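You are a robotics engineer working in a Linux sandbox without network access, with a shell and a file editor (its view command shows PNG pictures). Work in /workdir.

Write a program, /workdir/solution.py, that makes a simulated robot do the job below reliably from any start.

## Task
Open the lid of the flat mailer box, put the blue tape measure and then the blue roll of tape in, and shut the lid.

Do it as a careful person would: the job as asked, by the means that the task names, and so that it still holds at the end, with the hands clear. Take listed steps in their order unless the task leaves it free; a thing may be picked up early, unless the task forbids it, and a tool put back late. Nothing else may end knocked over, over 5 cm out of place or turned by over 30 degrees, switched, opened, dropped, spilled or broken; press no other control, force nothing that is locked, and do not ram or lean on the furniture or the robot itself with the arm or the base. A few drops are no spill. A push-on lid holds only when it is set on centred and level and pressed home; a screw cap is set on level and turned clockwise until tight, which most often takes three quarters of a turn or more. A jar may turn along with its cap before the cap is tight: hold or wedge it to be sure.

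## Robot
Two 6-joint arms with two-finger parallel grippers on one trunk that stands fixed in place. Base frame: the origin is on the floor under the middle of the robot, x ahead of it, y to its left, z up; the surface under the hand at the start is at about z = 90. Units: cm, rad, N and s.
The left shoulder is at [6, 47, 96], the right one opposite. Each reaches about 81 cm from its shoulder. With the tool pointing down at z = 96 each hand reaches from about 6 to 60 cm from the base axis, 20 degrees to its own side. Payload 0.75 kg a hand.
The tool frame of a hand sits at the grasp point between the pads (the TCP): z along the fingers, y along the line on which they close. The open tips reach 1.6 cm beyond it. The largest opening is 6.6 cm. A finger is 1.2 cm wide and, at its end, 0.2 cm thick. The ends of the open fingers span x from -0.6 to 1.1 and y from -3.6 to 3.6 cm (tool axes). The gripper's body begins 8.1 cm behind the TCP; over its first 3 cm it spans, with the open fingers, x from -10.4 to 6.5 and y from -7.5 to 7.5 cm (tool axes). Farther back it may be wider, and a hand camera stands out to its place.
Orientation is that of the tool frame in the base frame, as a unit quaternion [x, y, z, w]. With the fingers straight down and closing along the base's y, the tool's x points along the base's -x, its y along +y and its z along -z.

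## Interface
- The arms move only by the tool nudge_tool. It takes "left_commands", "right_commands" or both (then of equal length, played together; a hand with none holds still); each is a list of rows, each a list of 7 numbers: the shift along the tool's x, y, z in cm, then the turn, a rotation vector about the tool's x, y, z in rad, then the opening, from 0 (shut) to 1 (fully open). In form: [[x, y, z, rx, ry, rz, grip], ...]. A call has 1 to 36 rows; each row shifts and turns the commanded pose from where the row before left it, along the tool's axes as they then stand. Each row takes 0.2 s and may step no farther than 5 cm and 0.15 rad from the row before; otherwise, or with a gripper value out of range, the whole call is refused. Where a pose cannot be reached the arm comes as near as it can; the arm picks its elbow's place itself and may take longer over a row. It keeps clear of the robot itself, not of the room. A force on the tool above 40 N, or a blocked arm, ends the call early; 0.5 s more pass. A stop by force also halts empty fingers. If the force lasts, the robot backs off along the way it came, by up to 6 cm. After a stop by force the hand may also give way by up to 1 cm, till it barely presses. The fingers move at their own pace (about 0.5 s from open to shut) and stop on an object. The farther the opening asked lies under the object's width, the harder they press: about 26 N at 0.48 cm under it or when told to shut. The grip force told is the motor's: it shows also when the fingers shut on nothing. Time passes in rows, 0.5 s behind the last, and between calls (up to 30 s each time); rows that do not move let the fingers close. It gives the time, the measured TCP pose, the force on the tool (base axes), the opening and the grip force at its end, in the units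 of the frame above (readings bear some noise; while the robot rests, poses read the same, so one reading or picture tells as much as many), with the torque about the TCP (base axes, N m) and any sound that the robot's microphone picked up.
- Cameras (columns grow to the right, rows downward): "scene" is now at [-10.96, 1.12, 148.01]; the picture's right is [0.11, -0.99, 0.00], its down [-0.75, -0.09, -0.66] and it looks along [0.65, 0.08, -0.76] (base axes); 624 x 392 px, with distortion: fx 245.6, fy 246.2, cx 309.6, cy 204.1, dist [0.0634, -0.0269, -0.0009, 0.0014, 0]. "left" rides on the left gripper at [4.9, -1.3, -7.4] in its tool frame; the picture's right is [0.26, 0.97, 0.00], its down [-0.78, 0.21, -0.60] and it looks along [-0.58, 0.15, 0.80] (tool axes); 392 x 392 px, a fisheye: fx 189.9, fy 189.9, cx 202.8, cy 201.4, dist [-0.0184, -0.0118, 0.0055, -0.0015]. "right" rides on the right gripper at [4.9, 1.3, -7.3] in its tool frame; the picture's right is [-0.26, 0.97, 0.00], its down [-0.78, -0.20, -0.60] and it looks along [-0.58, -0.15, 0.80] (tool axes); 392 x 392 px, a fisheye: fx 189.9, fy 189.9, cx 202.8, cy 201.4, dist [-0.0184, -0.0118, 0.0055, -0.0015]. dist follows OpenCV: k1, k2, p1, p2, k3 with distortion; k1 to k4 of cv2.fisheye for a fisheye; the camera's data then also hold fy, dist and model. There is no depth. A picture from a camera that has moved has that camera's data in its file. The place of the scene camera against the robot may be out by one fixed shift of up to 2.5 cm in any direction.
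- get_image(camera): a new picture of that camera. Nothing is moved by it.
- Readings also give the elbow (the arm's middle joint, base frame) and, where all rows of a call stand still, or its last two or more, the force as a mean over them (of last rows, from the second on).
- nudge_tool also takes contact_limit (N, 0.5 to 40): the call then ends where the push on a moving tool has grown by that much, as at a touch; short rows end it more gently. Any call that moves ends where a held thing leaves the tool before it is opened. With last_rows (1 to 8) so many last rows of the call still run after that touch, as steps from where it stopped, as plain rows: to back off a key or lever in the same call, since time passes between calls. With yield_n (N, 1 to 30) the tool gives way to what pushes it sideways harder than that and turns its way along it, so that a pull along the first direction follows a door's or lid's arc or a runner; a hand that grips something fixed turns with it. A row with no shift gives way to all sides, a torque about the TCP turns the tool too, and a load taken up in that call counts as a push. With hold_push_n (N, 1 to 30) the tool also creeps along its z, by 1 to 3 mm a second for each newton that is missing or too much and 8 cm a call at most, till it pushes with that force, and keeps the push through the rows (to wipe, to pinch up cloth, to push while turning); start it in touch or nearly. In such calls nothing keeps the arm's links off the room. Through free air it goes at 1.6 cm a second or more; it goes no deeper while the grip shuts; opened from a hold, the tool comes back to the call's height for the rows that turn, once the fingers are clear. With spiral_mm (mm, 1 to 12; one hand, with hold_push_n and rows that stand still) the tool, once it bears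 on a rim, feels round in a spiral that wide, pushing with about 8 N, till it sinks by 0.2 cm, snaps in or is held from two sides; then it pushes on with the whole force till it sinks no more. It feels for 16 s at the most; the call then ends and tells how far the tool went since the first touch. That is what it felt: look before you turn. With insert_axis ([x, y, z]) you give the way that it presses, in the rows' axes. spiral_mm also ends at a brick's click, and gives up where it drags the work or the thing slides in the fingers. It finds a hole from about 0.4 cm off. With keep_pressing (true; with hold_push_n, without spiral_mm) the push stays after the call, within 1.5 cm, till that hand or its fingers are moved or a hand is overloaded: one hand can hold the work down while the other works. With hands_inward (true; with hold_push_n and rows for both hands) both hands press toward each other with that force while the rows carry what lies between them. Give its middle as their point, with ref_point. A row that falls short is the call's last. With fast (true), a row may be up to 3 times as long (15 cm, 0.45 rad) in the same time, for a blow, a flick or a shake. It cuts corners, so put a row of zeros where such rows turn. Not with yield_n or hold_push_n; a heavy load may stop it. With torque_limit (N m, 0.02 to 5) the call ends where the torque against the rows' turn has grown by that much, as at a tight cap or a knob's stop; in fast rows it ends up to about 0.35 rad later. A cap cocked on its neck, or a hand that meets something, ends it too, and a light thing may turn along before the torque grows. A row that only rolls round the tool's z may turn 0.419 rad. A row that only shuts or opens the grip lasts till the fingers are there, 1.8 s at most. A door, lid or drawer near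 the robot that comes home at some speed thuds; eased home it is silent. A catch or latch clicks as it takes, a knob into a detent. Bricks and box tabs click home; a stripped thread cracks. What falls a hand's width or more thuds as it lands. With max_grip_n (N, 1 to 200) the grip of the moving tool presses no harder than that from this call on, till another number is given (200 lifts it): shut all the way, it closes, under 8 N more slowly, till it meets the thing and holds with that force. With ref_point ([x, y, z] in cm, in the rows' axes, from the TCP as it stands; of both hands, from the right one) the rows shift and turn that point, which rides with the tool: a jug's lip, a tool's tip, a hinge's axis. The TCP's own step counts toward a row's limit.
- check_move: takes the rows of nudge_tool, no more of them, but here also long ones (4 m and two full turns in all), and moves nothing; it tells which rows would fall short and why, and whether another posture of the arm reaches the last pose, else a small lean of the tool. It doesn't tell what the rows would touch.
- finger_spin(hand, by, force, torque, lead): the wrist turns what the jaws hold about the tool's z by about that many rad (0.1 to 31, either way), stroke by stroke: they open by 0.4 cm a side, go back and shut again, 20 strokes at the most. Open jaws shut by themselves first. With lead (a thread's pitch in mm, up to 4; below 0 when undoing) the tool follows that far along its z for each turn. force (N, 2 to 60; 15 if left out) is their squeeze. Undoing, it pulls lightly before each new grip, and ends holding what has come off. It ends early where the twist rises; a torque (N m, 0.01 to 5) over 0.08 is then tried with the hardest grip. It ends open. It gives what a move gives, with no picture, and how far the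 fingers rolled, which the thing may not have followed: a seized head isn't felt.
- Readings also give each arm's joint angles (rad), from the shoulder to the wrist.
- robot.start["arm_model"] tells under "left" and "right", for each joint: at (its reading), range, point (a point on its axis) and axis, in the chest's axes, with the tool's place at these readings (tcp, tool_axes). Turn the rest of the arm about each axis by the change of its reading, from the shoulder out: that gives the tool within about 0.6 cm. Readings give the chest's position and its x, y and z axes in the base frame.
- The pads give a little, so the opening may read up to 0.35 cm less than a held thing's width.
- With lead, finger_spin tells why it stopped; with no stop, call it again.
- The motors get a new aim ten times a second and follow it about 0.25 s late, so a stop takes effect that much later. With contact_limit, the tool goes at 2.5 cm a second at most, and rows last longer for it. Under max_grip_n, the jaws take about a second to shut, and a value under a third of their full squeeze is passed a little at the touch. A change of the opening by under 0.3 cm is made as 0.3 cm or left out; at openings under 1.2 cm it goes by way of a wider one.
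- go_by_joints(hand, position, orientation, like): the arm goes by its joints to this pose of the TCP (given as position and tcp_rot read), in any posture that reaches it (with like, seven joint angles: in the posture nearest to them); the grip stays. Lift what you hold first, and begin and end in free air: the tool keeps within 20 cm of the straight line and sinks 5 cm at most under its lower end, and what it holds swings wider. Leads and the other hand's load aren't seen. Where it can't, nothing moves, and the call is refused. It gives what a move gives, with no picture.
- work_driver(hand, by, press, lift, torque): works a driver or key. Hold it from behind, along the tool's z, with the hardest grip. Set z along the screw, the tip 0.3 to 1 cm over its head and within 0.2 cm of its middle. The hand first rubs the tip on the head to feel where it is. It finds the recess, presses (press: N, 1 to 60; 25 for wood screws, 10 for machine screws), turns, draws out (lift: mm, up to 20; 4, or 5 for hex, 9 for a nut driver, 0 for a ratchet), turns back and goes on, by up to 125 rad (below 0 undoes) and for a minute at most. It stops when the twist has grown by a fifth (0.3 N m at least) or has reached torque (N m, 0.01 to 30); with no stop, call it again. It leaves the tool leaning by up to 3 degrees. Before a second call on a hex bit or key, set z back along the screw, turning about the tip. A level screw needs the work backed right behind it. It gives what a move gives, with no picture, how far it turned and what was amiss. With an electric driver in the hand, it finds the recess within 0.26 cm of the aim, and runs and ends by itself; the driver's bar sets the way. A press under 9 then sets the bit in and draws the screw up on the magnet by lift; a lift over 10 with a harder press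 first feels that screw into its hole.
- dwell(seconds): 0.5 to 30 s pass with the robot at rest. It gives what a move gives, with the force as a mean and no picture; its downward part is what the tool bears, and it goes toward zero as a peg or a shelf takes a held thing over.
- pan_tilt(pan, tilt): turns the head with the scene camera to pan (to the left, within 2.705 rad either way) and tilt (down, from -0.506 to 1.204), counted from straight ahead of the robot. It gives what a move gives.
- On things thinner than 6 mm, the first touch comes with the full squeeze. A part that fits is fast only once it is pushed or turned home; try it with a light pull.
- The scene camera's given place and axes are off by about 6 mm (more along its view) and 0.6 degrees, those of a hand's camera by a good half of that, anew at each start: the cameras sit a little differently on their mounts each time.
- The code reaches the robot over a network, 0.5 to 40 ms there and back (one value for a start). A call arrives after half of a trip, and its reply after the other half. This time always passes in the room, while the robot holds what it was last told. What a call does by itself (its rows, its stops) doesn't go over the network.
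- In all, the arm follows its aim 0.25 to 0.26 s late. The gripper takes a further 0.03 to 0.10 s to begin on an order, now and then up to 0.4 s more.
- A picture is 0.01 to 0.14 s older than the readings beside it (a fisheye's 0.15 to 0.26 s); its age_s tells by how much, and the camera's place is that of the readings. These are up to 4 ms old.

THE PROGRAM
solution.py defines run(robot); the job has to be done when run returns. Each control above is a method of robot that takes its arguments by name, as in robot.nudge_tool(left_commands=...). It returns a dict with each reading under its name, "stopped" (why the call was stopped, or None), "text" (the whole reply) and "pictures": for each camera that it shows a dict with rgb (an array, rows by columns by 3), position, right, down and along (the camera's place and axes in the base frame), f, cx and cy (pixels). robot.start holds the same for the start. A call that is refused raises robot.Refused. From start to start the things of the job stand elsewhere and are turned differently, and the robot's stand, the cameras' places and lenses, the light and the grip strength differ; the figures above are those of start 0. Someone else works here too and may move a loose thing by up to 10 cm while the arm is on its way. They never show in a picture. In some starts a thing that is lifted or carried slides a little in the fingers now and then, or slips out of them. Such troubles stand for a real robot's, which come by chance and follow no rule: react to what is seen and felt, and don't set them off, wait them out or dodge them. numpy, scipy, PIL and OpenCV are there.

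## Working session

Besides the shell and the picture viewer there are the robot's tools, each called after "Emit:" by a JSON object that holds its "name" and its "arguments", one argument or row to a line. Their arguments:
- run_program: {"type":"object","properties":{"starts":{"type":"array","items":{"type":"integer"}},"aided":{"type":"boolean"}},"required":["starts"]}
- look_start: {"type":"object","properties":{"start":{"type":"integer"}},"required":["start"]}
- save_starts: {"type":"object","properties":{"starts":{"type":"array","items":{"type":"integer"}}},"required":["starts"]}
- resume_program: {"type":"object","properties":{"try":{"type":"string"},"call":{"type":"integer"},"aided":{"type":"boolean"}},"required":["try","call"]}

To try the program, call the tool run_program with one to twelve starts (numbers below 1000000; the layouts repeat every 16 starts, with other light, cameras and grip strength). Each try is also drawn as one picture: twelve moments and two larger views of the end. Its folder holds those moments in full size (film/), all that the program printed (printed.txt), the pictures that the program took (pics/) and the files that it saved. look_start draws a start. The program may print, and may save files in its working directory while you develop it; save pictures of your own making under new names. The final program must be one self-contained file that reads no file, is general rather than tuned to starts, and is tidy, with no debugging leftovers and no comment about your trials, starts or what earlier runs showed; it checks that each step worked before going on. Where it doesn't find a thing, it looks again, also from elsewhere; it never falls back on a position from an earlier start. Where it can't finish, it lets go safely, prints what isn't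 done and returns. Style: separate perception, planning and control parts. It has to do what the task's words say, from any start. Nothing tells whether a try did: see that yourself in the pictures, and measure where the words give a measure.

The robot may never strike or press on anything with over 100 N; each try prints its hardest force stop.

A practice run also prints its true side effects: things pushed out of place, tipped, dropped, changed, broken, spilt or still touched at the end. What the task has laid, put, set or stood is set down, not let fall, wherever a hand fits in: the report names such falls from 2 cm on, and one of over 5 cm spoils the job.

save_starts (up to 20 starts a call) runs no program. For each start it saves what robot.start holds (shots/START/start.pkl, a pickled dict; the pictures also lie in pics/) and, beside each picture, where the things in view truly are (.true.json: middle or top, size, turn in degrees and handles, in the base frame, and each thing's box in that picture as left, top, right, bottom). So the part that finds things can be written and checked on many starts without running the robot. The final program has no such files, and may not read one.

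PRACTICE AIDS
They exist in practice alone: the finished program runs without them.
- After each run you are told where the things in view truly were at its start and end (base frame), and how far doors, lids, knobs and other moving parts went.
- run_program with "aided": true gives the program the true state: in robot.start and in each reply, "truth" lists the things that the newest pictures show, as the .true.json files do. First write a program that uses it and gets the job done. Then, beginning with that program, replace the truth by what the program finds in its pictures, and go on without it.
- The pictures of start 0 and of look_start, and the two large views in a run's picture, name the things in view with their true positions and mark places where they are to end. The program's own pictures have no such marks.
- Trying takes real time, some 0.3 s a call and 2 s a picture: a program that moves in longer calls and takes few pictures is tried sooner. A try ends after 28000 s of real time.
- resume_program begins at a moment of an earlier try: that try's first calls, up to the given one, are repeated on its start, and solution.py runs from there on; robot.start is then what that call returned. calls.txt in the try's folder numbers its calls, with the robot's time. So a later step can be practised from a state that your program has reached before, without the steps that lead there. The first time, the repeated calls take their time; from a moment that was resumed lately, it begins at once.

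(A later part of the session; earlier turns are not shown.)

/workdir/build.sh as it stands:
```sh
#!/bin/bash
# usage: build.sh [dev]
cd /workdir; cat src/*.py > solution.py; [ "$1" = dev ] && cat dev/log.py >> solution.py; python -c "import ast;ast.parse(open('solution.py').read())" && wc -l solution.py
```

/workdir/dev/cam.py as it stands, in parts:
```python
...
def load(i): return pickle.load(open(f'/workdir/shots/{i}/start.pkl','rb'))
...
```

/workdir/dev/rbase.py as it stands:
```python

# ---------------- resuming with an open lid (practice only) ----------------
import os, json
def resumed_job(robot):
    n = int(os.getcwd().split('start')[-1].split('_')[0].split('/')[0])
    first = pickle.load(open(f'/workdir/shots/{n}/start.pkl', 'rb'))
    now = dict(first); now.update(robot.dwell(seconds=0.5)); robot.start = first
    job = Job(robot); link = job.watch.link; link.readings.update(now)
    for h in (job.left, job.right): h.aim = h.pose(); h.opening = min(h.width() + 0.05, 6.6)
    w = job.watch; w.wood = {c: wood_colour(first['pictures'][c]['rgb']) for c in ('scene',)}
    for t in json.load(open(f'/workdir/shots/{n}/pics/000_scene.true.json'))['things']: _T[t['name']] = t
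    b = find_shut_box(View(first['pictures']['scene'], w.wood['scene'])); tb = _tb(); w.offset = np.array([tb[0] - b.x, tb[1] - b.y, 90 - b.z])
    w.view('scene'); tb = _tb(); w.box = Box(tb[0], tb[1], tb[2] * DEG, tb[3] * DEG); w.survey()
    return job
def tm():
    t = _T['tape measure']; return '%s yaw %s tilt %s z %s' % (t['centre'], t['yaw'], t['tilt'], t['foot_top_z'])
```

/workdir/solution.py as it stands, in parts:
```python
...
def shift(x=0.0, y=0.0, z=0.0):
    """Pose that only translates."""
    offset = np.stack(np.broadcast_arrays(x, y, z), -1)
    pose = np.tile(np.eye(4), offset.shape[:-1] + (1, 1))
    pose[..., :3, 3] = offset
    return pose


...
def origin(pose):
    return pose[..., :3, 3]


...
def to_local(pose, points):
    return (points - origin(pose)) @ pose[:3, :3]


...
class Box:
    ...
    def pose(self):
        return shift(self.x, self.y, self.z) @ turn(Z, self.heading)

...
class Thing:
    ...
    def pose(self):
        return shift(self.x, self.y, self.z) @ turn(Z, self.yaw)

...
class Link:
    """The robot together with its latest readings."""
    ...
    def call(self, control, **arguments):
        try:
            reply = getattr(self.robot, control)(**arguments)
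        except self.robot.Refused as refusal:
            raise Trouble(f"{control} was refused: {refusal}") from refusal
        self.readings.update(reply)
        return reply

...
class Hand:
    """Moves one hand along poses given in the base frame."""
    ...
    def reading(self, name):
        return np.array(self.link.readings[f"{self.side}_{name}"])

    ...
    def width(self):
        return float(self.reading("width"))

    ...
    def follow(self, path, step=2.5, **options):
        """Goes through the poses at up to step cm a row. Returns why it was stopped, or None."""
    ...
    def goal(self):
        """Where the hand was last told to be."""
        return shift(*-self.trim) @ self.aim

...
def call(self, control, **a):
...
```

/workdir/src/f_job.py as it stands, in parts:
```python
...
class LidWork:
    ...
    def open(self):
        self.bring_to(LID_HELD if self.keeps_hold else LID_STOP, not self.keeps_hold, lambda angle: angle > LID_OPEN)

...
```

```bash
cd /workdir && python - <<'E'
import glob,re
for f in sorted(glob.glob('runs/0[23]*_start*/log.txt')):
    L=open(f).read().split('\n')
    for i,l in enumerate(L):
        m=re.search(r'fingers 0 ([\d.]+) at \[(.*)\] lean (\d+)',l)
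        if m and float(m.group(1))>4:
            prev=[x for x in L[:i] if ' close ' in x][-1]
            if 'roll' not in prev: continue
            nxt=[x for x in L[i+1:i+4] if ' box ' not in x]
            lost='LOST' if nxt and 'left the tool' in nxt[0] else ''
            print(f[5:-8],m.group(1),m.group(2),m.group(3),re.search(r'err (\[.*?\])',prev).group(1) if 'err' in prev else '',lost, nxt[0][:40] if lost else '')
E
```

```text
020_start82 5.0 31.8 19.1 92.  27 [-0.  -0.2 -0.2  0. ]  
020_start83 4.96 31.8 34.6 92.6 20 [-0.  -0.2  0.2  0. ]  
020_start89 5.04 29.5 20.4 93.1 20 [-0.6  0.3  0.8  0. ] LOST   #77 STOP stopped in row 7 (left hand):
020_start89 5.22 30.7 21.  93.  21 [-0.6  0.2  0.8  0. ]  
020_start91 5.08 32.8 21.6 92.  20 [-0.1  0.1 -0.2  0. ]  
020_start92 4.97 35.7 19.9 92.  20 [-0.1  0.7 -0.2  0. ]  
020_start93 5.02 46.3 11.2 92.3 36 [ 0.5  0.1 -0.1  0. ]  
020_start94 5.12 38.7  5.7 92.  43 [-0.2 -1.  -0.2  0. ]  
020_start95 5.58 50.2 21.  92.2 27 [ 0.2 -0.3 -0.1  0. ] LOST   #78 STOP stopped in row 19 (left hand)
020_start95 5.64 44.7  3.3 92.3 28 [ 0.1 -0.3 -0.2  0. ]  
021_start108 5.63 42.5 16.1 91.8 28 [ 0.5  0.7 -0.5  0. ]  
021_start124 5.63 42.6 16.2 92.1 19 [ 0.4  0.8 -0.1  0. ]  
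021_start140 5.63 42.5 16.2 91.8 20 [ 0.4  0.6 -0.5  0. ]  
021_start92 5.38 42.1 16.3 91.9 19 [-0.1  0.8 -0.3  0. ] LOST   #87 STOP stopped in row 12 (left hand)
021_start92 5.38 40.4  5.5 92.4 20 [-0.1  1.2 -0.2  0. ]  
023_start209 5.54 43.6 32.2 92.5 10 [-0.3  0.5  0.5  0. ]  
024_start209 5.04 37.9 31.7 92.6 10 [-0.6  0.3  0.5  0. ]  
024_start217 5.18 29.7 19.9 92.2 19 [-0.4 -0.1 -0.   0. ] LOST   #84 STOP stopped in row 4 (left hand):
024_start217 5.15 29.7 19.8 92.2 21 [-0.4 -0.  -0.   0. ]  
024_start221 5.03 46.5 11.6 92.3 20 [ 0.3  0.5 -0.1  0. ]  
024_start222 5.17 38.9  6.2 92.1 43 [ 0.  -0.4 -0.2  0. ]  
024_start223 5.7 49.7 20.9 92.9 45 [-0.1 -0.2  0.5  0. ]  
024_start229 5.02 50.2 22.6 92.7 28 [-0.1 -0.6  0.4  0. ]  
026_start223 5.7 49.7 20.9 92.9 45 [-0.1 -0.2  0.5  0. ]  
026_start225 5.02 47.4 34.3 92.7 36 [-0.6 -0.1  0.3  0. ]  
026_start226 5.76 32.7 19.5 92.  28 [ 0.1 -0.  -0.2  0. ]  
026_start229 5.02 50.1 22.7 92.8 28 [-0.1 -0.6  0.5  0. ]  Traceback (most recent call last):
  File "<stdin>", line 7, in <module>
IndexError: list index out of range
```

```bash
cd /workdir && cat dev/shots.py && ls runs/038_start98 && sed -n 100,140p runs/038_start98/calls.txt | cut -c1-200
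```

```text
"""Shows logged shots with the program's beliefs drawn in: shots.py RUN i j k ... [-z zoom]"""
from lib import *
def load_run(run): return pickle.load(open(glob.glob(f'/workdir/runs/{run}')[0]+'/shots.pkl','rb'))
def things_of(s): return {k:Thing(SHAPES[v[0]],*v[1:]) for k,v in s['things'].items()}
class FakeLink:
    def __init__(s,start,r): s.start=start; s.readings=r
def shot_view(d,s,mask=True):
    wood=wood_colour([t for t in d['shots'] if t['cam']==s['cam']][0]['pic']['rgb'])
    if s['cam']=='scene':
        v=View(s['pic'],wood,s['offset'])
        if mask:
            for side in('left','right'): v.hide(Hand(FakeLink(d['start'],s['readings']),side).balls())
        return v
    return hview(s,wood) if mask else View(s['pic'],wood)
if __name__=='__main__':
    d=load_run(sys.argv[1]); ims=[];lab=[]
    for i in map(int,sys.argv[2:]):
        s=d['shots'][i]; v=shot_view(d,s); im=overlay(v,([Box(**s['box'])] if s['box'] else [])+list(things_of(s).values()))
        im[v.clear==0]=(im[v.clear==0]*0.7+np.array([0,0,50])).astype(np.uint8)
        ims.append(cv2.copyMakeBorder(im,0,0,0,624-im.shape[1],cv2.BORDER_CONSTANT)); lab.append(f"s{i} #{s['n']}")
    mont(ims,2,1.2,'/workdir/dev/m0.png',lab)
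calls.txt
film
film.png
log.txt
pics
printed.txt
shots.pkl
solution.py
100 271.3 s nudge_tool
101 272.0 s nudge_tool
102 273.1 s dwell
103 273.1 s get_image
104 274.4 s nudge_tool
105 276.1 s nudge_tool
106 276.9 s nudge_tool
107 278.0 s nudge_tool
108 278.7 s nudge_tool
109 279.9 s nudge_tool
110 279.9 s get_image
111 282.1 s nudge_tool
112 286.2 s nudge_tool
113 287.3 s nudge_tool
114 288.1 s nudge_tool
115 294.4 s nudge_tool
116 294.4 s get_image
117 295.2 s get_image
118 303.3 s nudge_tool
119 304.3 s dwell
120 304.3 s get_image
121 306.3 s nudge_tool
122 307.0 s nudge_tool
123 308.0 s dwell
124 308.1 s get_image
125 309.2 s nudge_tool
126 309.9 s nudge_tool
127 311.7 s nudge_tool
128 312.4 s nudge_tool
129 313.5 s nudge_tool
130 314.3 s nudge_tool
131 315.0 s nudge_tool
132 316.1 s nudge_tool
133 316.1 s get_image
134 318.4 s nudge_tool
135 320.7 s nudge_tool
136 321.8 s nudge_tool
137 323.8 s nudge_tool
138 330.6 s nudge_tool
139 330.6 s get_image
140 331.3 s get_image
```

```bash
cd /workdir && python - <<'E'
import glob,re
for f in sorted(glob.glob('runs/0[23]*_start*/log.txt')):
    if f<'runs/027': continue
    L=open(f).read().split('\n')
    for i,l in enumerate(L):
        m=re.search(r'fingers 0 ([\d.]+) at \[(.*)\] lean (\d+)',l)
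        if m and float(m.group(1))>4:
            prev=[x for x in L[:i] if ' close ' in x]
            if not prev or 'roll' not in prev[-1]: continue
            prev=prev[-1]
            nxt=[x for x in L[i+1:i+4] if ' box ' not in x]
            lost='LOST' if nxt and 'left the tool' in nxt[0] else ''
            print(f[5:-8],m.group(1),m.group(2),m.group(3),re.search(r'err (\[.*?\])',prev).group(1) if 'err' in prev else '',lost, nxt[0][:40] if lost else '')
E
ls runs/038_start98/pics | tr '\n' ' '; ls runs | grep -E 'start(82|98|226|210|306|2|18|34|66)$'
```

```text
033_start101 4.95 51.1 22.2 93.  44 [-1.4 -0.5  0.7  0. ]  
033_start96 5.07 34.4 21.5 92.1 10 [-0.3 -0.5 -0.   0. ]  
033_start97 5.68 43.7 31.4 92.2 20 [-0.1 -0.3  0.1  0. ]  
033_start98 5.37 32.8 19.8 92.7 36 [ 0.1 -0.1  0.4  0. ]  
033_start99 4.96 31.2 34.8 92.6 20 [-0.7 -0.2  0.5  0. ]  
035_start100 4.99 37.  18.5 92.4 11 [-0.4 -0.3  0.2  0. ]  
035_start105 4.93 29.7 20.1 92.8 28 [-0.4  0.   0.5  0. ]  
038_start112 5.08 34.6 21.7 92.9 12 [ 0.  -0.4  0.6  0. ]  
038_start112 5.68 37.1  5.5 93.  2 [-0.4 -0.5  0.6  0. ] LOST   #135 STOP stopped in row 4 (left hand)
038_start112 4.96 36.   6.3 93.1 0 [-0.5 -0.6  0.7  0. ]  
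038_start115 4.96 32.2 34.6 92.5 20 [ 0.3 -0.5  0.1  0. ]  
038_start115 5.16 34.1 -4.8 92.8 10 [-0.5 -1.2  0.2  0. ]  
038_start97 5.03 47.2 22.3 92.4 10 [ 0.1 -0.1  0.2  0. ]  
038_start98 5.03 32.8 19.8 92.4 28 [0.1 0.1 0.1 0. ] LOST   #112 STOP stopped in row 5 (left hand)
038_start98 5.03 33.  19.6 92.4 29 [0.1 0.2 0.1 0. ] LOST   #135 STOP stopped in row 1 (left hand)
038_start98 5.03 33.  19.8 92.2 28 [ 0.2 -0.1  0.   0. ] LOST   #157 STOP stopped in row 1 (left hand)
038_start98 4.99 32.7 20.1 92.2 29 [0.2 0.1 0.  0. ] LOST   #178 STOP stopped in row 6 (left hand)
038_start98 5.56 41.3 18.5 92.7 29 [ 0.1 -0.1  0.3  0. ] LOST   #200 STOP stopped in row 7 (left hand)
038_start98 5.78 46.9 17.2 92.5 28 [0.2 0.  0.2 0. ]  
000_left.json 000_left.png 000_right.json 000_right.png 000_scene.json 000_scene.png 002_scene.json 002_scene.png 003_scene.json 003_scene.png 006_scene.json 006_scene.png 009_scene.json 009_scene.png 010_scene.json 010_scene.png 013_scene.json 013_scene.png 016_scene.json 016_scene.png 021_scene.json 021_scene.png 023_scene.json 023_scene.png 025_scene.json 025_scene.png 027_scene.json 027_scene.png 029_scene.json 029_scene.png 031_scene.json 031_scene.png 035_scene.json 035_scene.png 036_scene.json 036_scene.png 040_left.json 040_left.png 045_left.json 045_left.png 051_scene.json 051_scene.png 061_scene.json 061_scene.png 062_scene.json 062_scene.png 067_left.json 067_left.png 071_left.json 071_left.png 077_left.json 077_left.png 081_left.json 081_left.png 086_left.json 086_left.png 099_scene.json 099_scene.png 106_scene.json 106_scene.png 110_left.json 110_left.png 114_scene.json 114_scene.png 115_scene.json 115_scene.png 118_left.json 118_left.png 122_left.json 122_left.png 130_scene.json 130_scene.png 136_scene.json 136_scene.png 137_scene.json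 137_scene.png 140_left.json 140_left.png 144_left.json 144_left.png 154_scene.json 154_scene.png 160_scene.json 160_scene.png 161_scene.json 161_scene.png 164_left.json 164_left.png 168_left.json 168_left.png 177_scene.json 177_scene.png 183_scene.json 183_scene.png 184_scene.json 184_scene.png 187_left.json 187_left.png 191_left.json 191_left.png 198_scene.json 198_scene.png 204_scene.json 204_scene.png 205_scene.json 205_scene.png 208_left.json 208_left.png 212_left.json 212_left.png 220_scene.json 220_scene.png 226_scene.json 226_scene.png 227_scene.json 227_scene.png 230_left.json 230_left.png 234_left.json 234_left.png 244_scene.json 244_scene.png 250_scene.json 250_scene.png 254_left.json 254_left.png 258_scene.json 258_scene.png 261_scene.json 261_scene.png 265_scene.json 265_scene.png 267_scene.json 267_scene.png 269_scene.json 269_scene.png 271_scene.json 271_scene.png 273_scene.json 273_scene.png 275_scene.json 275_scene.png 007_start2
009_start2
018_start66
020_start82
022_start210
026_start226
027_start306
033_start98
038_start98
```

```bash
cd /workdir/dev && python shots.py 038_start98 31 32 36 37 41 42 && echo ok
```

```text
ok
```

View /workdir/dev/m0.png

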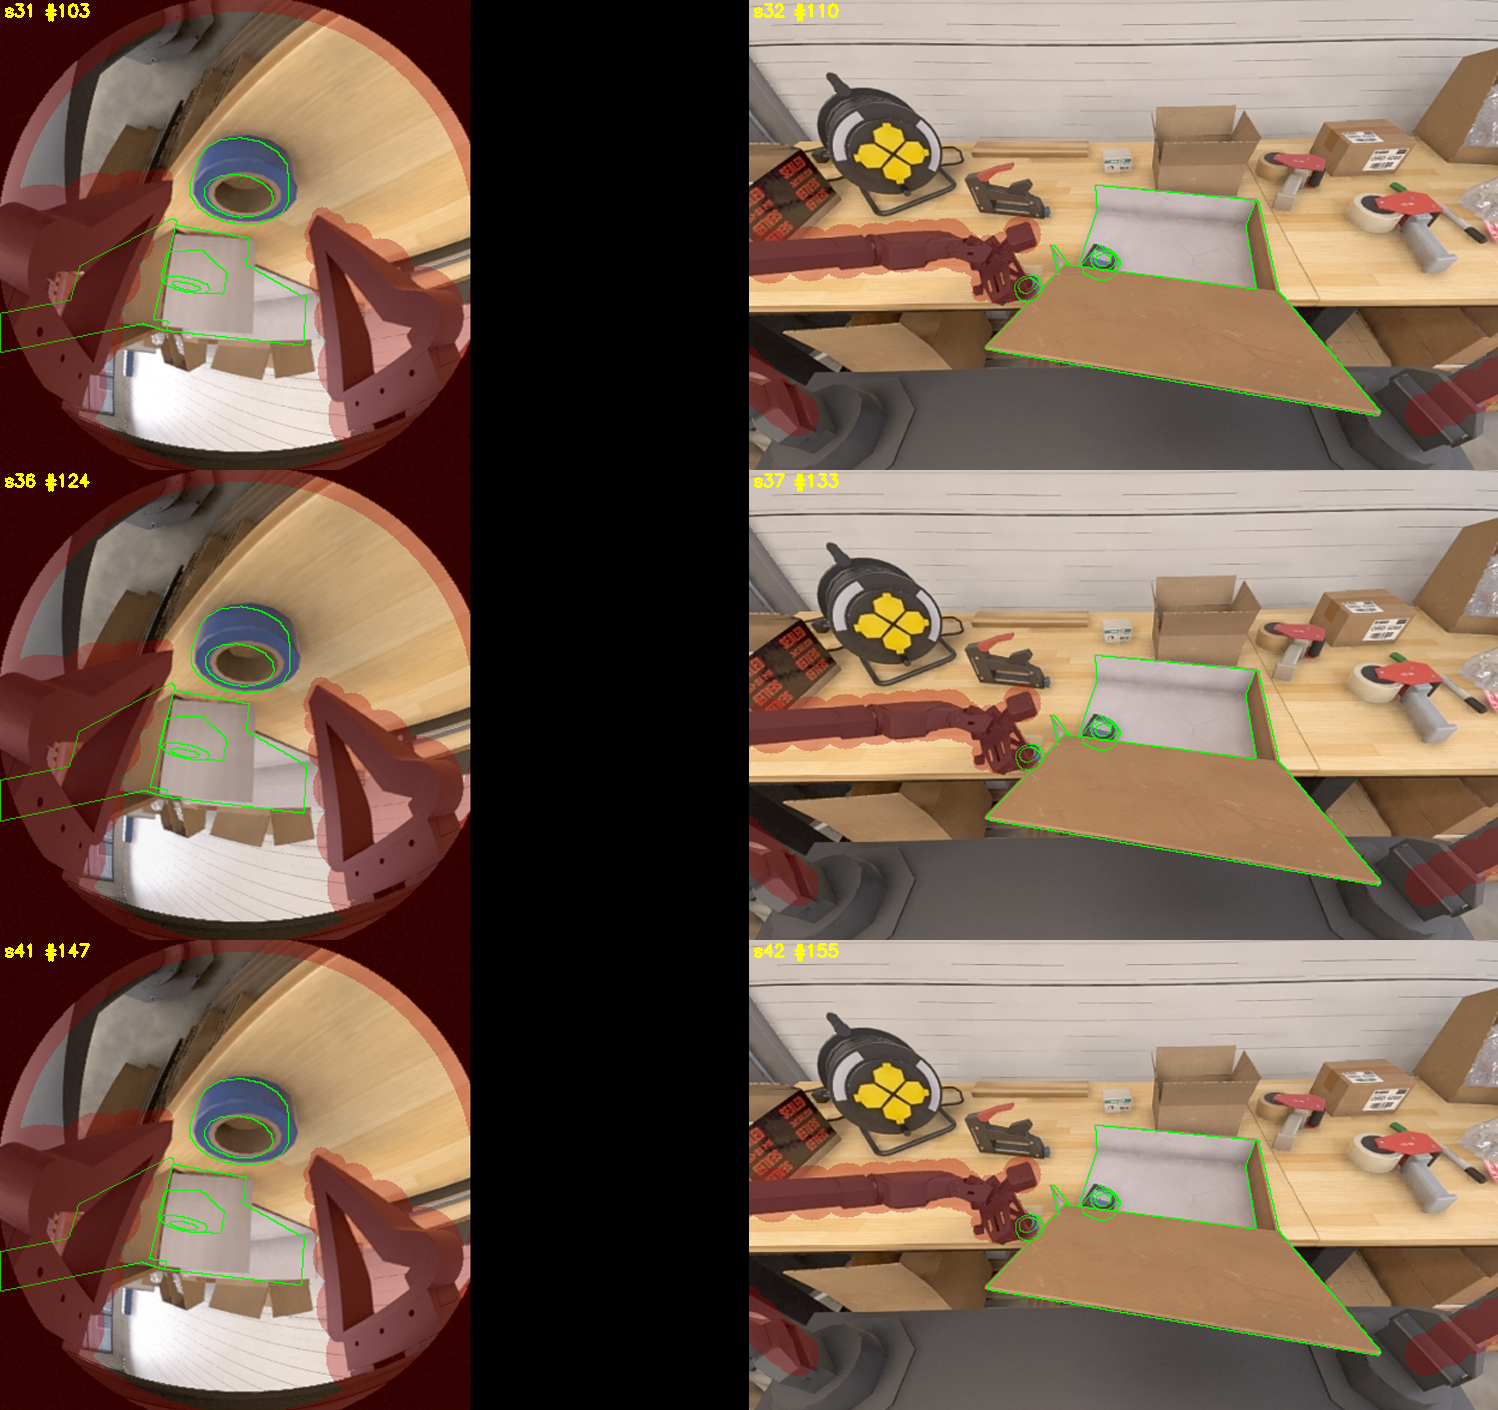

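```bash
cd /workdir && cat dev/mkx4.sh; cat > dev/x5.py <<'E'

import pickle
np.set_printoptions(precision=2, suppress=True, linewidth=200)
def run(robot):
    link = Link(robot) if 'arm_model' in robot.start else None
    if link is None:
        st = dict(pickle.load(open('/workdir/runs/038_start98/shots.pkl','rb'))['start']); st.update(robot.start)
        class R:
            start = st; Refused = robot.Refused
            def __getattr__(s, n): return getattr(robot, n)
        link = Link(R())
    hand = Hand(link, 'left'); hand.opening = 0
    def look(tag):
        link.call('dwell', seconds=0.5)
        r = link.call('get_image', camera='left')
        cv2.imwrite(f'x_{tag}.png', r['pictures']['left']['rgb'][..., ::-1])
        t = [t for t in r.get('truth', []) if 'roll' in t['name']]
        print(tag, origin(hand.pose()), hand.width(), hand.reading('grasp_force'), [(u['centre'], u['foot_top_z']) for u in t])
    look('a')
    for k, dz in enumerate((1.5, 2.5, 3)):
        print(hand.follow(shift(z=dz) @ hand.goal(), step=1.2)); look('b%d' % k)
E
cat src/*.py dev/x5.py > solution.py
```

```text
cd /workdir; ./build.sh dev; cat dev/rbase.py dev/x4.py >> solution.py; echo "$1" >> solution.py
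```

Emit:
{"name": "resume_program", "arguments": {
  "try": "038_start98",
  "call": 132,
  "aided": true
}}

```text
start 98: the program crashed; ended at 317 s after 2 calls; force stops 0; side effects: drawer insulating is still touched; insulating tape roll was let fall 5 cm into its place; picture: runs/039_start98/film.png
truly, at the start (base frame, cm): white-lined mailer box lid middle [41.1, -12.3, 99.0], turned to -0.0 degrees (shut 0.0, open 150.0); tape measure middle [45.4, 20.0, 93.3], turned -146.0 degrees; white-lined mailer box middle [41.1, -12.3, 94.4], turned 85.0 degrees; insulating tape roll middle [32.8, 19.5, 90.9], turned -123.0 degrees; cable reel fourth socket flap middle [61.8, 59.4, 106.4], turned to 0.0 degrees (shut 0.0, open 95.0); staple gun lever middle [59.8, 30.6, 103.2], turned to -0.0 degrees (shut 0.0, open 22.0); cable reel first socket flap middle [65.4, 55.3, 109.6], turned to 0.0 degrees (shut 0.0, open 95.0); cable reel third socket flap middle [63.8, 57.0, 100.9], turned to -0.0 degrees (shut 0.0, open 95.0); tape gun middle [47.6, -74.9, 93.3], turned -86.0 degrees; cable reel second socket flap middle [67.5, 53.0, 104.1], turned to -0.0 degrees (shut 0.0, open 95.0); staple gun middle [59.5, 28.6, 96.1], turned -99.0 degrees; tape gun tape roll middle [54.8, -68.8, 92.8], turned to 0.1 degrees (shut 0.0, open 360.0); white-lined mailer box end flap middle [31.5, 11.9, 94.6], turned to 43.0 degrees (shut 0.0, open 120.0); order box long front flap middle [65.4, -25.0, 104.6], turned to 108.0 degrees (shut 0.0, open 190.0); cable reel drum middle [70.4, 61.3, 105.2], turned to 0.0 degrees (shut 0.0, open 360.0); tape gun middle [68.8, -53.6, 93.3], turned -112.0 degrees
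truly, at the end (base frame, cm): white-lined mailer box lid middle [16.3, -8.7, 106.2], turned to 150.0 degrees (shut 0.0, open 150.0); tape measure middle [39.3, 2.9, 92.0], turned -21.0 degrees; white-lined mailer box middle [43.0, -13.3, 94.4], turned 80.0 degrees; insulating tape roll middle [33.0, 19.2, 91.0], turned -123.0 degrees; white-lined mailer box end flap middle [35.5, 11.6, 94.6], turned to 43.0 degrees (shut 0.0, open 120.0); staple gun magazine slider middle [57.9, 18.4, 91.6], slid to 0.0 (shut 0.0, open 9.0); staple gun middle [59.5, 28.6, 96.1], turned -99.0 degrees; staple gun lever middle [59.8, 30.6, 103.2], turned to -0.0 degrees (shut 0.0, open 22.0); marker cap middle [47.8, -91.0, 91.0], turned -84.0 degrees; tape gun middle [47.6, -74.9, 93.3], turned -86.0 degrees; sachet middle [47.8, -99.5, 90.8]; tape gun pressure roller middle [52.0, -80.3, 93.6], turned to -0.0 degrees (shut 0.0, open 360.0); marker pen middle [53.2, -90.4, 90.8], turned -84.0 degrees; sachet middle [41.4, -116.4, 90.8]; tape gun tape roll middle [54.8, -68.8, 92.8], turned to 0.1 degrees (shut 0.0, open 360.0)
truly, parts that move: white-lined mailer box lid turns from 0 (shut) to 150 (open) degrees: -0 at the start, -0 to 150 on the way, 150 at the end; cable reel fourth socket flap turns from 0 (shut) to 95 (open) degrees: 0 at the start, 0 to 0 on the way, 0 at the end; staple gun lever turns from 0 (shut) to 22 (open) degrees: -0 at the start, -0 to -0 on the way, -0 at the end; cable reel first socket flap turns from 0 (shut) to 95 (open) degrees: 0 at the start, 0 to 0 on the way, 0 at the end; cable reel third socket flap turns from 0 (shut) to 95 (open) degrees: -0 at the start, -0 to -0 on the way, -0 at the end; cable reel second socket flap turns from 0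 (shut) to 95 (open) degrees: -0 at the start, -0 to -0 on the way, -0 at the end; tape gun tape roll turns from 0 (shut) to 360 (open) degrees: 0.1 at the start, 0.1 to 0.1 on the way, 0.1 at the end; white-lined mailer box end flap turns from 0 (shut) to 120 (open) degrees: 43 at the start, 43 to 43 on the way, 43 at the end
Traceback (most recent call last):
  File "solution.py", line 1641, in run
    look('a')
    ~~~~^^^^^
  File "solution.py", line 1640, in look
    print(tag, origin(hand.pose()), hand.width(), hand.reading('grasp_force'), [(u['centre'], u['foot_top_z']) for u in t])
                                                                                              ~^^^^^^^^^^^^^^
KeyError: 'foot_top_z'
```

```bash
cd /workdir && sed -i "s/\[(u\['centre'\], u\['foot_top_z'\]) for u in t\]/[{k: v for k, v in u.items() if k in ('centre','tilt','foot_top_z','axis','up')} for u in t if 'insul' in u['name']]/" dev/x5.py && cat src/*.py dev/x5.py > solution.py
```

```text
(no output)
```

Emit:
{"name": "resume_program", "arguments": {
  "try": "038_start98",
  "call": 132,
  "aided": true
}}

```text
start 98: the program ran to its end; ended at 323 s after 11 calls; force stops 0; side effects: drawer insulating is still touched; picture: runs/040_start98/film.png
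truly, at the start (base frame, cm): white-lined mailer box lid middle [41.1, -12.3, 99.0], turned to -0.0 degrees (shut 0.0, open 150.0); tape measure middle [45.4, 20.0, 93.3], turned -146.0 degrees; white-lined mailer box middle [41.1, -12.3, 94.4], turned 85.0 degrees; insulating tape roll middle [32.8, 19.5, 90.9], turned -123.0 degrees; cable reel fourth socket flap middle [61.8, 59.4, 106.4], turned to 0.0 degrees (shut 0.0, open 95.0); staple gun lever middle [59.8, 30.6, 103.2], turned to -0.0 degrees (shut 0.0, open 22.0); cable reel first socket flap middle [65.4, 55.3, 109.6], turned to 0.0 degrees (shut 0.0, open 95.0); cable reel third socket flap middle [63.8, 57.0, 100.9], turned to -0.0 degrees (shut 0.0, open 95.0); tape gun middle [47.6, -74.9, 93.3], turned -86.0 degrees; cable reel second socket flap middle [67.5, 53.0, 104.1], turned to -0.0 degrees (shut 0.0, open 95.0); staple gun middle [59.5, 28.6, 96.1], turned -99.0 degrees; tape gun tape roll middle [54.8, -68.8, 92.8], turned to 0.1 degrees (shut 0.0, open 360.0); white-lined mailer box end flap middle [31.5, 11.9, 94.6], turned to 43.0 degrees (shut 0.0, open 120.0); order box long front flap middle [65.4, -25.0, 104.6], turned to 108.0 degrees (shut 0.0, open 190.0); cable reel drum middle [70.4, 61.3, 105.2], turned to 0.0 degrees (shut 0.0, open 360.0); tape gun middle [68.8, -53.6, 93.3], turned -112.0 degrees
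truly, at the end (base frame, cm): white-lined mailer box lid middle [16.3, -8.7, 106.2], turned to 150.0 degrees (shut 0.0, open 150.0); tape measure middle [39.3, 2.9, 92.0], turned -21.0 degrees; white-lined mailer box middle [43.0, -13.3, 94.4], turned 80.0 degrees; insulating tape roll middle [33.1, 19.3, 96.7], turned -122.0 degrees; white-lined mailer box end flap middle [35.5, 11.6, 94.6], turned to 43.0 degrees (shut 0.0, open 120.0); staple gun magazine slider middle [57.9, 18.4, 91.6], slid to 0.0 (shut 0.0, open 9.0); staple gun middle [59.5, 28.6, 96.1], turned -99.0 degrees; staple gun lever middle [59.8, 30.6, 103.2], turned to -0.0 degrees (shut 0.0, open 22.0); marker cap middle [47.8, -91.0, 91.0], turned -84.0 degrees; tape gun middle [47.6, -74.9, 93.3], turned -86.0 degrees; sachet middle [47.8, -99.5, 90.8]; tape gun pressure roller middle [52.0, -80.3, 93.6], turned to -0.0 degrees (shut 0.0, open 360.0); marker pen middle [53.2, -90.4, 90.8], turned -84.0 degrees; sachet middle [41.4, -116.4, 90.8]; tape gun tape roll middle [54.8, -68.8, 92.8], turned to 0.1 degrees (shut 0.0, open 360.0)
truly, parts that move: white-lined mailer box lid turns from 0 (shut) to 150 (open) degrees: -0 at the start, -0 to 150 on the way, 150 at the end; cable reel fourth socket flap turns from 0 (shut) to 95 (open) degrees: 0 at the start, 0 to 0 on the way, 0 at the end; staple gun lever turns from 0 (shut) to 22 (open) degrees: -0 at the start, -0 to -0 on the way, -0 at the end; cable reel first socket flap turns from 0 (shut) to 95 (open) degrees: 0 at the start, 0 to 0 on the way, 0 at the end; cable reel third socket flap turns from 0 (shut) to 95 (open) degrees: -0 at the start, -0 to -0 on the way, -0 at the end; cable reel second socket flap turns from 0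 (shut) to 95 (open) degrees: -0 at the start, -0 to -0 on the way, -0 at the end; tape gun tape roll turns from 0 (shut) to 360 (open) degrees: 0.1 at the start, 0.1 to 0.1 on the way, 0.1 at the end; white-lined mailer box end flap turns from 0 (shut) to 120 (open) degrees: 43 at the start, 43 to 43 on the way, 43 at the end
a [32.98 19.57 92.36] 5.03 20.7 [{'centre': [33.0, 19.2, 91.0], 'tilt': 0, 'foot_top_z': [90.0, 91.9]}]
None
b0 [32.8  19.77 92.58] 5.03 21.1 [{'centre': [32.8, 19.4, 91.1], 'tilt': 2, 'foot_top_z': [90.1, 92.2]}]
None
b1 [32.82 19.7  95.18] 5.03 19.8 [{'centre': [32.9, 19.4, 93.7], 'tilt': 2, 'foot_top_z': [92.7, 94.8]}]
None
b2 [32.93 19.63 98.15] 5.03 20.3 [{'centre': [33.1, 19.3, 96.7], 'tilt': 2, 'foot_top_z': [95.7, 97.7]}]
```

```bash
cd /workdir && python - <<'E'
import cv2,numpy as np
ims=[cv2.imread(f'runs/040_start98/x_{t}.png') for t in ('a','b0','b1','b2')]
cv2.imwrite('dev/m0.png',np.vstack([np.hstack([cv2.resize(i[100:330,90:320],None,fx=3,fy=3) for i in ims[k:k+2]]) for k in (0,2)]))
E
```

```text
(no output)
```

View /workdir/dev/m0.png

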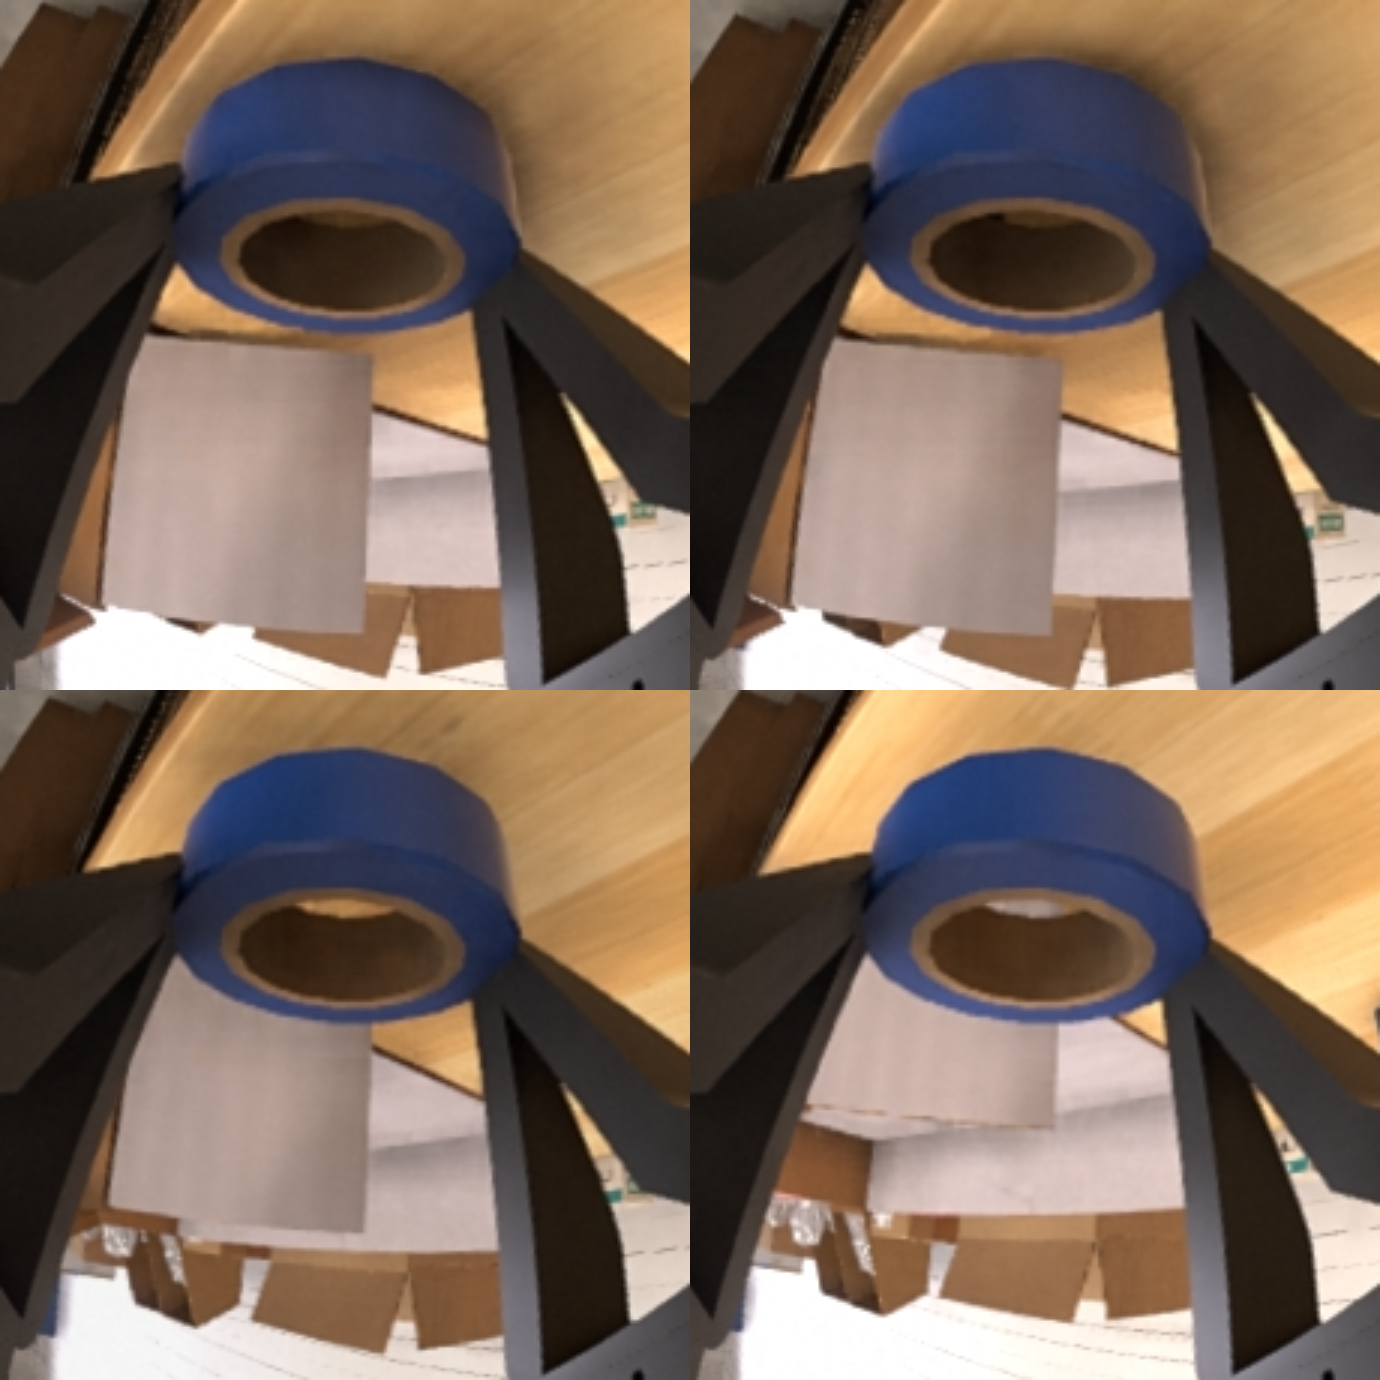

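```bash
cd /workdir && sed -i "s/for k, dz in enumerate((1.5, 2.5, 3)):/for k, dz in enumerate((0, 0, 2)):/" dev/x5.py && cat src/*.py dev/x5.py > solution.py
```

```text
(no output)
```

Emit:
{"name": "resume_program", "arguments": {
  "try": "038_start98",
  "call": 134,
  "aided": true
}}

```text
start 98: the program ran to its end; ended at 325 s after 11 calls; force stops 0; side effects: drawer insulating is still touched; picture: runs/041_start98/film.png
truly, at the start (base frame, cm): white-lined mailer box lid middle [41.1, -12.3, 99.0], turned to -0.0 degrees (shut 0.0, open 150.0); tape measure middle [45.4, 20.0, 93.3], turned -146.0 degrees; white-lined mailer box middle [41.1, -12.3, 94.4], turned 85.0 degrees; insulating tape roll middle [32.8, 19.5, 90.9], turned -123.0 degrees; cable reel fourth socket flap middle [61.8, 59.4, 106.4], turned to 0.0 degrees (shut 0.0, open 95.0); staple gun lever middle [59.8, 30.6, 103.2], turned to -0.0 degrees (shut 0.0, open 22.0); cable reel first socket flap middle [65.4, 55.3, 109.6], turned to 0.0 degrees (shut 0.0, open 95.0); cable reel third socket flap middle [63.8, 57.0, 100.9], turned to -0.0 degrees (shut 0.0, open 95.0); tape gun middle [47.6, -74.9, 93.3], turned -86.0 degrees; cable reel second socket flap middle [67.5, 53.0, 104.1], turned to -0.0 degrees (shut 0.0, open 95.0); staple gun middle [59.5, 28.6, 96.1], turned -99.0 degrees; tape gun tape roll middle [54.8, -68.8, 92.8], turned to 0.1 degrees (shut 0.0, open 360.0); white-lined mailer box end flap middle [31.5, 11.9, 94.6], turned to 43.0 degrees (shut 0.0, open 120.0); order box long front flap middle [65.4, -25.0, 104.6], turned to 108.0 degrees (shut 0.0, open 190.0); cable reel drum middle [70.4, 61.3, 105.2], turned to 0.0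 degrees (shut 0.0, open 360.0); tape gun middle [68.8, -53.6, 93.3], turned -112.0 degrees
truly, at the end (base frame, cm): white-lined mailer box lid middle [16.3, -8.7, 106.2], turned to 150.0 degrees (shut 0.0, open 150.0); tape measure middle [39.3, 2.9, 92.0], turned -21.0 degrees; white-lined mailer box middle [43.0, -13.3, 94.4], turned 80.0 degrees; insulating tape roll middle [32.9, 19.4, 95.5], turned -124.0 degrees; white-lined mailer box end flap middle [35.5, 11.6, 94.6], turned to 43.0 degrees (shut 0.0, open 120.0); staple gun magazine slider middle [57.9, 18.4, 91.6], slid to 0.0 (shut 0.0, open 9.0); staple gun middle [59.5, 28.6, 96.1], turned -99.0 degrees; staple gun lever middle [59.8, 30.6, 103.2], turned to -0.0 degrees (shut 0.0, open 22.0); marker cap middle [47.8, -91.0, 91.0], turned -84.0 degrees; tape gun middle [47.6, -74.9, 93.3], turned -86.0 degrees; sachet middle [47.8, -99.5, 90.8]; tape gun pressure roller middle [52.0, -80.3, 93.6], turned to -0.0 degrees (shut 0.0, open 360.0); marker pen middle [53.2, -90.4, 90.8], turned -84.0 degrees; sachet middle [41.4, -116.4, 90.8]; tape gun tape roll middle [54.8, -68.8, 92.8], turned to 0.1 degrees (shut 0.0, open 360.0)
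truly, parts that move: white-lined mailer box lid turns from 0 (shut) to 150 (open) degrees: -0 at the start, -0 to 150 on the way, 150 at the end; cable reel fourth socket flap turns from 0 (shut) to 95 (open) degrees: 0 at the start, 0 to 0 on the way, 0 at the end; staple gun lever turns from 0 (shut) to 22 (open) degrees: -0 at the start, -0 to -0 on the way, -0 at the end; cable reel first socket flap turns from 0 (shut) to 95 (open) degrees: 0 at the start, 0 to 0 on the way, 0 at the end; cable reel third socket flap turns from 0 (shut) to 95 (open) degrees: -0 at the start, -0 to -0 on the way, -0 at the end; cable reel second socket flap turns from 0 (shut) to 95 (open) degrees: -0 at the start, -0 to -0 on the way, -0 at the end; tape gun tape roll turns from 0 (shut) to 360 (open) degrees: 0.1 at the start, 0.1 to 0.1 on the way, 0.1 at the end; white-lined mailer box end flap turns from 0 (shut) to 120 (open) degrees: 43 at the start, 43 to 43 on the way, 43 at the end
a [32.83 19.71 95.13] 4.95 18.5 [{'centre': [32.9, 19.4, 93.6], 'tilt': 3, 'foot_top_z': [92.5, 94.7]}]
None
b0 [32.88 19.67 95.21] 4.95 18.0 [{'centre': [33.0, 19.4, 93.7], 'tilt': 3, 'foot_top_z': [92.6, 94.8]}]
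None
b1 [32.91 19.66 95.26] 4.95 18.0 [{'centre': [33.0, 19.4, 93.8], 'tilt': 3, 'foot_top_z': [92.7, 94.9]}]
None
b2 [32.83 19.7  96.98] 4.95 18.0 [{'centre': [32.9, 19.4, 95.5], 'tilt': 3, 'foot_top_z': [94.4, 96.6]}]
```

```bash
cd /workdir && sed -i "s/for k, dz in enumerate((0, 0, 2)):/print(robot.start['text'][:900])\n    for k, dz in enumerate((0,)):/" dev/x5.py && cat src/*.py dev/x5.py > solution.py
```

```text
(no output)
```

Emit:
{"name": "resume_program", "arguments": {
  "try": "038_start98",
  "call": 135,
  "aided": true
}}

```text
start 98: the program ran to its end; ended at 329 s after 5 calls; force stops 0; side effects: drawer insulating is still touched; picture: runs/042_start98/film.png
truly, at the start (base frame, cm): white-lined mailer box lid middle [41.1, -12.3, 99.0], turned to -0.0 degrees (shut 0.0, open 150.0); tape measure middle [45.4, 20.0, 93.3], turned -146.0 degrees; white-lined mailer box middle [41.1, -12.3, 94.4], turned 85.0 degrees; insulating tape roll middle [32.8, 19.5, 90.9], turned -123.0 degrees; cable reel fourth socket flap middle [61.8, 59.4, 106.4], turned to 0.0 degrees (shut 0.0, open 95.0); staple gun lever middle [59.8, 30.6, 103.2], turned to -0.0 degrees (shut 0.0, open 22.0); cable reel first socket flap middle [65.4, 55.3, 109.6], turned to 0.0 degrees (shut 0.0, open 95.0); cable reel third socket flap middle [63.8, 57.0, 100.9], turned to -0.0 degrees (shut 0.0, open 95.0); tape gun middle [47.6, -74.9, 93.3], turned -86.0 degrees; cable reel second socket flap middle [67.5, 53.0, 104.1], turned to -0.0 degrees (shut 0.0, open 95.0); staple gun middle [59.5, 28.6, 96.1], turned -99.0 degrees; tape gun tape roll middle [54.8, -68.8, 92.8], turned to 0.1 degrees (shut 0.0, open 360.0); white-lined mailer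 box end flap middle [31.5, 11.9, 94.6], turned to 43.0 degrees (shut 0.0, open 120.0); order box long front flap middle [65.4, -25.0, 104.6], turned to 108.0 degrees (shut 0.0, open 190.0); cable reel drum middle [70.4, 61.3, 105.2], turned to 0.0 degrees (shut 0.0, open 360.0); tape gun middle [68.8, -53.6, 93.3], turned -112.0 degrees
truly, at the end (base frame, cm): white-lined mailer box lid middle [16.3, -8.7, 106.2], turned to 150.0 degrees (shut 0.0, open 150.0); tape measure middle [39.3, 2.9, 92.0], turned -21.0 degrees; white-lined mailer box middle [43.0, -13.3, 94.4], turned 80.0 degrees; insulating tape roll middle [42.2, -5.6, 95.6], turned -122.0 degrees; white-lined mailer box end flap middle [35.5, 11.6, 94.6], turned to 43.0 degrees (shut 0.0, open 120.0); order box long front flap middle [65.4, -25.0, 104.6], turned to 108.0 degrees (shut 0.0, open 190.0); order box short left flap middle [75.0, -12.3, 104.2], turned to 102.0 degrees (shut 0.0, open 190.0); marker cap middle [47.8, -91.0, 91.0], turned -84.0 degrees; tape gun middle [47.6, -74.9, 93.3], turned -86.0 degrees; sachet middle [47.8, -99.5, 90.8]; tape gun pressure roller middle [52.0, -80.3, 93.6], turned to -0.0 degrees (shut 0.0, open 360.0); order box middle [75.0, -25.0, 95.3], turned -90.0 degrees; staple gun middle [59.5, 28.6, 96.1], turned -99.0 degrees; staple gun lever middle [59.8, 30.6, 103.2], turned to -0.0 degrees (shut 0.0, open 22.0); marker pen middle [53.2, -90.4, 90.8], turned -84.0 degrees; box of cable clips middle [83.0, -1.0, 92.5], turned -84.0 degrees
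truly, parts that move: white-lined mailer box lid turns from 0 (shut) to 150 (open) degrees: -0 at the start, -0 to 150 on the way, 150 at the end; cable reel fourth socket flap turns from 0 (shut) to 95 (open) degrees: 0 at the start, 0 to 0 on the way, 0 at the end; staple gun lever turns from 0 (shut) to 22 (open) degrees: -0 at the start, -0 to -0 on the way, -0 at the end; cable reel first socket flap turns from 0 (shut) to 95 (open) degrees: 0 at the start, 0 to 0 on the way, 0 at the end; cable reel third socket flap turns from 0 (shut) to 95 (open) degrees: -0 at the start, -0 to -0 on the way, -0 at the end; cable reel second socket flap turns from 0 (shut) to 95 (open) degrees: -0 at the start, -0 to -0 on the way, -0 at the end; tape gun tape roll turns from 0 (shut) to 360 (open) degrees: 0.1 at the start, 0.1 to 0.1 on the way, 0.1 at the end; white-lined mailer box end flap turns from 0 (shut) to 120 (open) degrees: 43 at the start, 43 to 43 on the way, 43 at the end
a [42.11 -5.05 97.05] 5.03 20.6 [{'centre': [42.2, -5.6, 95.6], 'tilt': 0, 'foot_top_z': [94.6, 96.6]}]
clock: 326.4
left_position: [42.16, -5.09, 97.37]
left_tcp_rot: [0.487, 0.838, -0.121, 0.213]
left_force: [5.0, -6.4, 5.6]
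left_torque: [0.25, 0.21, -0.01]
left_width: 5.03
left_grasp_force: 20.3
left_joint angles: [0.949, 0.705, 0.0, 0.864, 0.049, 1.082, -0.115]
left_elbow: [20.0, 27.5, 115.0]
right_position: [19.97, -88.21, 112.24]
right_tcp_rot: [0.574, 0.819, 0.009, -0.006]
right_force: [0.1, -0.2, -0.7]
right_torque: [0.02, -0.01, -0.02]
right_width: 6.6
right_grasp_force: 0.0
right_joint angles: [-1.248, 0.339, 0.0, 0.897, 0.009, 1.927, -0.023]
right_elbow: [10.89, -61.81, 122.31]
left joints allow a turn about the tool's z of: [2.793, -3.142]
chest position: [-0.0, 0.01, 96.01]
chest axes: [[1.0, 0.0, 0.0], [0.0, 1.0, 0.0], [0.0, 0.0, 1.0]]
head pan, tilt: [0.0, 0.801]
None
b0 [42.1  -5.03 96.99] 5.03 20.7 [{'centre': [42.2, -5.6, 95.6], 'tilt': 1, 'foot_top_z': [94.6, 96.5]}]
```

```bash
cd /workdir && cat > dev/x5.py <<'E'

import pickle
np.set_printoptions(precision=2, suppress=True, linewidth=200)
def run(robot):
    st = dict(pickle.load(open('/workdir/runs/038_start98/shots.pkl','rb'))['start']); st.update(robot.start)
    class R:
        start = st; Refused = robot.Refused
        def __getattr__(s, n): return getattr(robot, n)
    link = Link(R())
    hand = Hand(link, 'left'); hand.opening = 0
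    def look(tag):
        link.call('dwell', seconds=0.5)
        r = link.call('get_image', camera='left')
        cv2.imwrite(f'x_{tag}.png', r['pictures']['left']['rgb'][..., ::-1])
        t = [t for t in r.get('truth', []) if 'insul' in t['name']]
        print(tag, origin(hand.pose()), hand.width(), hand.reading('grasp_force'), [(to_local(hand.pose(), np.array(u['centre'])), u['tilt']) for u in t])
    look('a')
    hand.follow(shift(z=4) @ hand.goal(), step=1.2); look('l')
    for k in range(12):
        why = hand.follow(shift(x=8 * (-1) ** k, y=8 * (-1) ** k) @ hand.goal(), step=1.5); look('b%d' % k)
        if why: print(why); break
E
cat src/*.py dev/x5.py > solution.py
```

```text
(no output)
```

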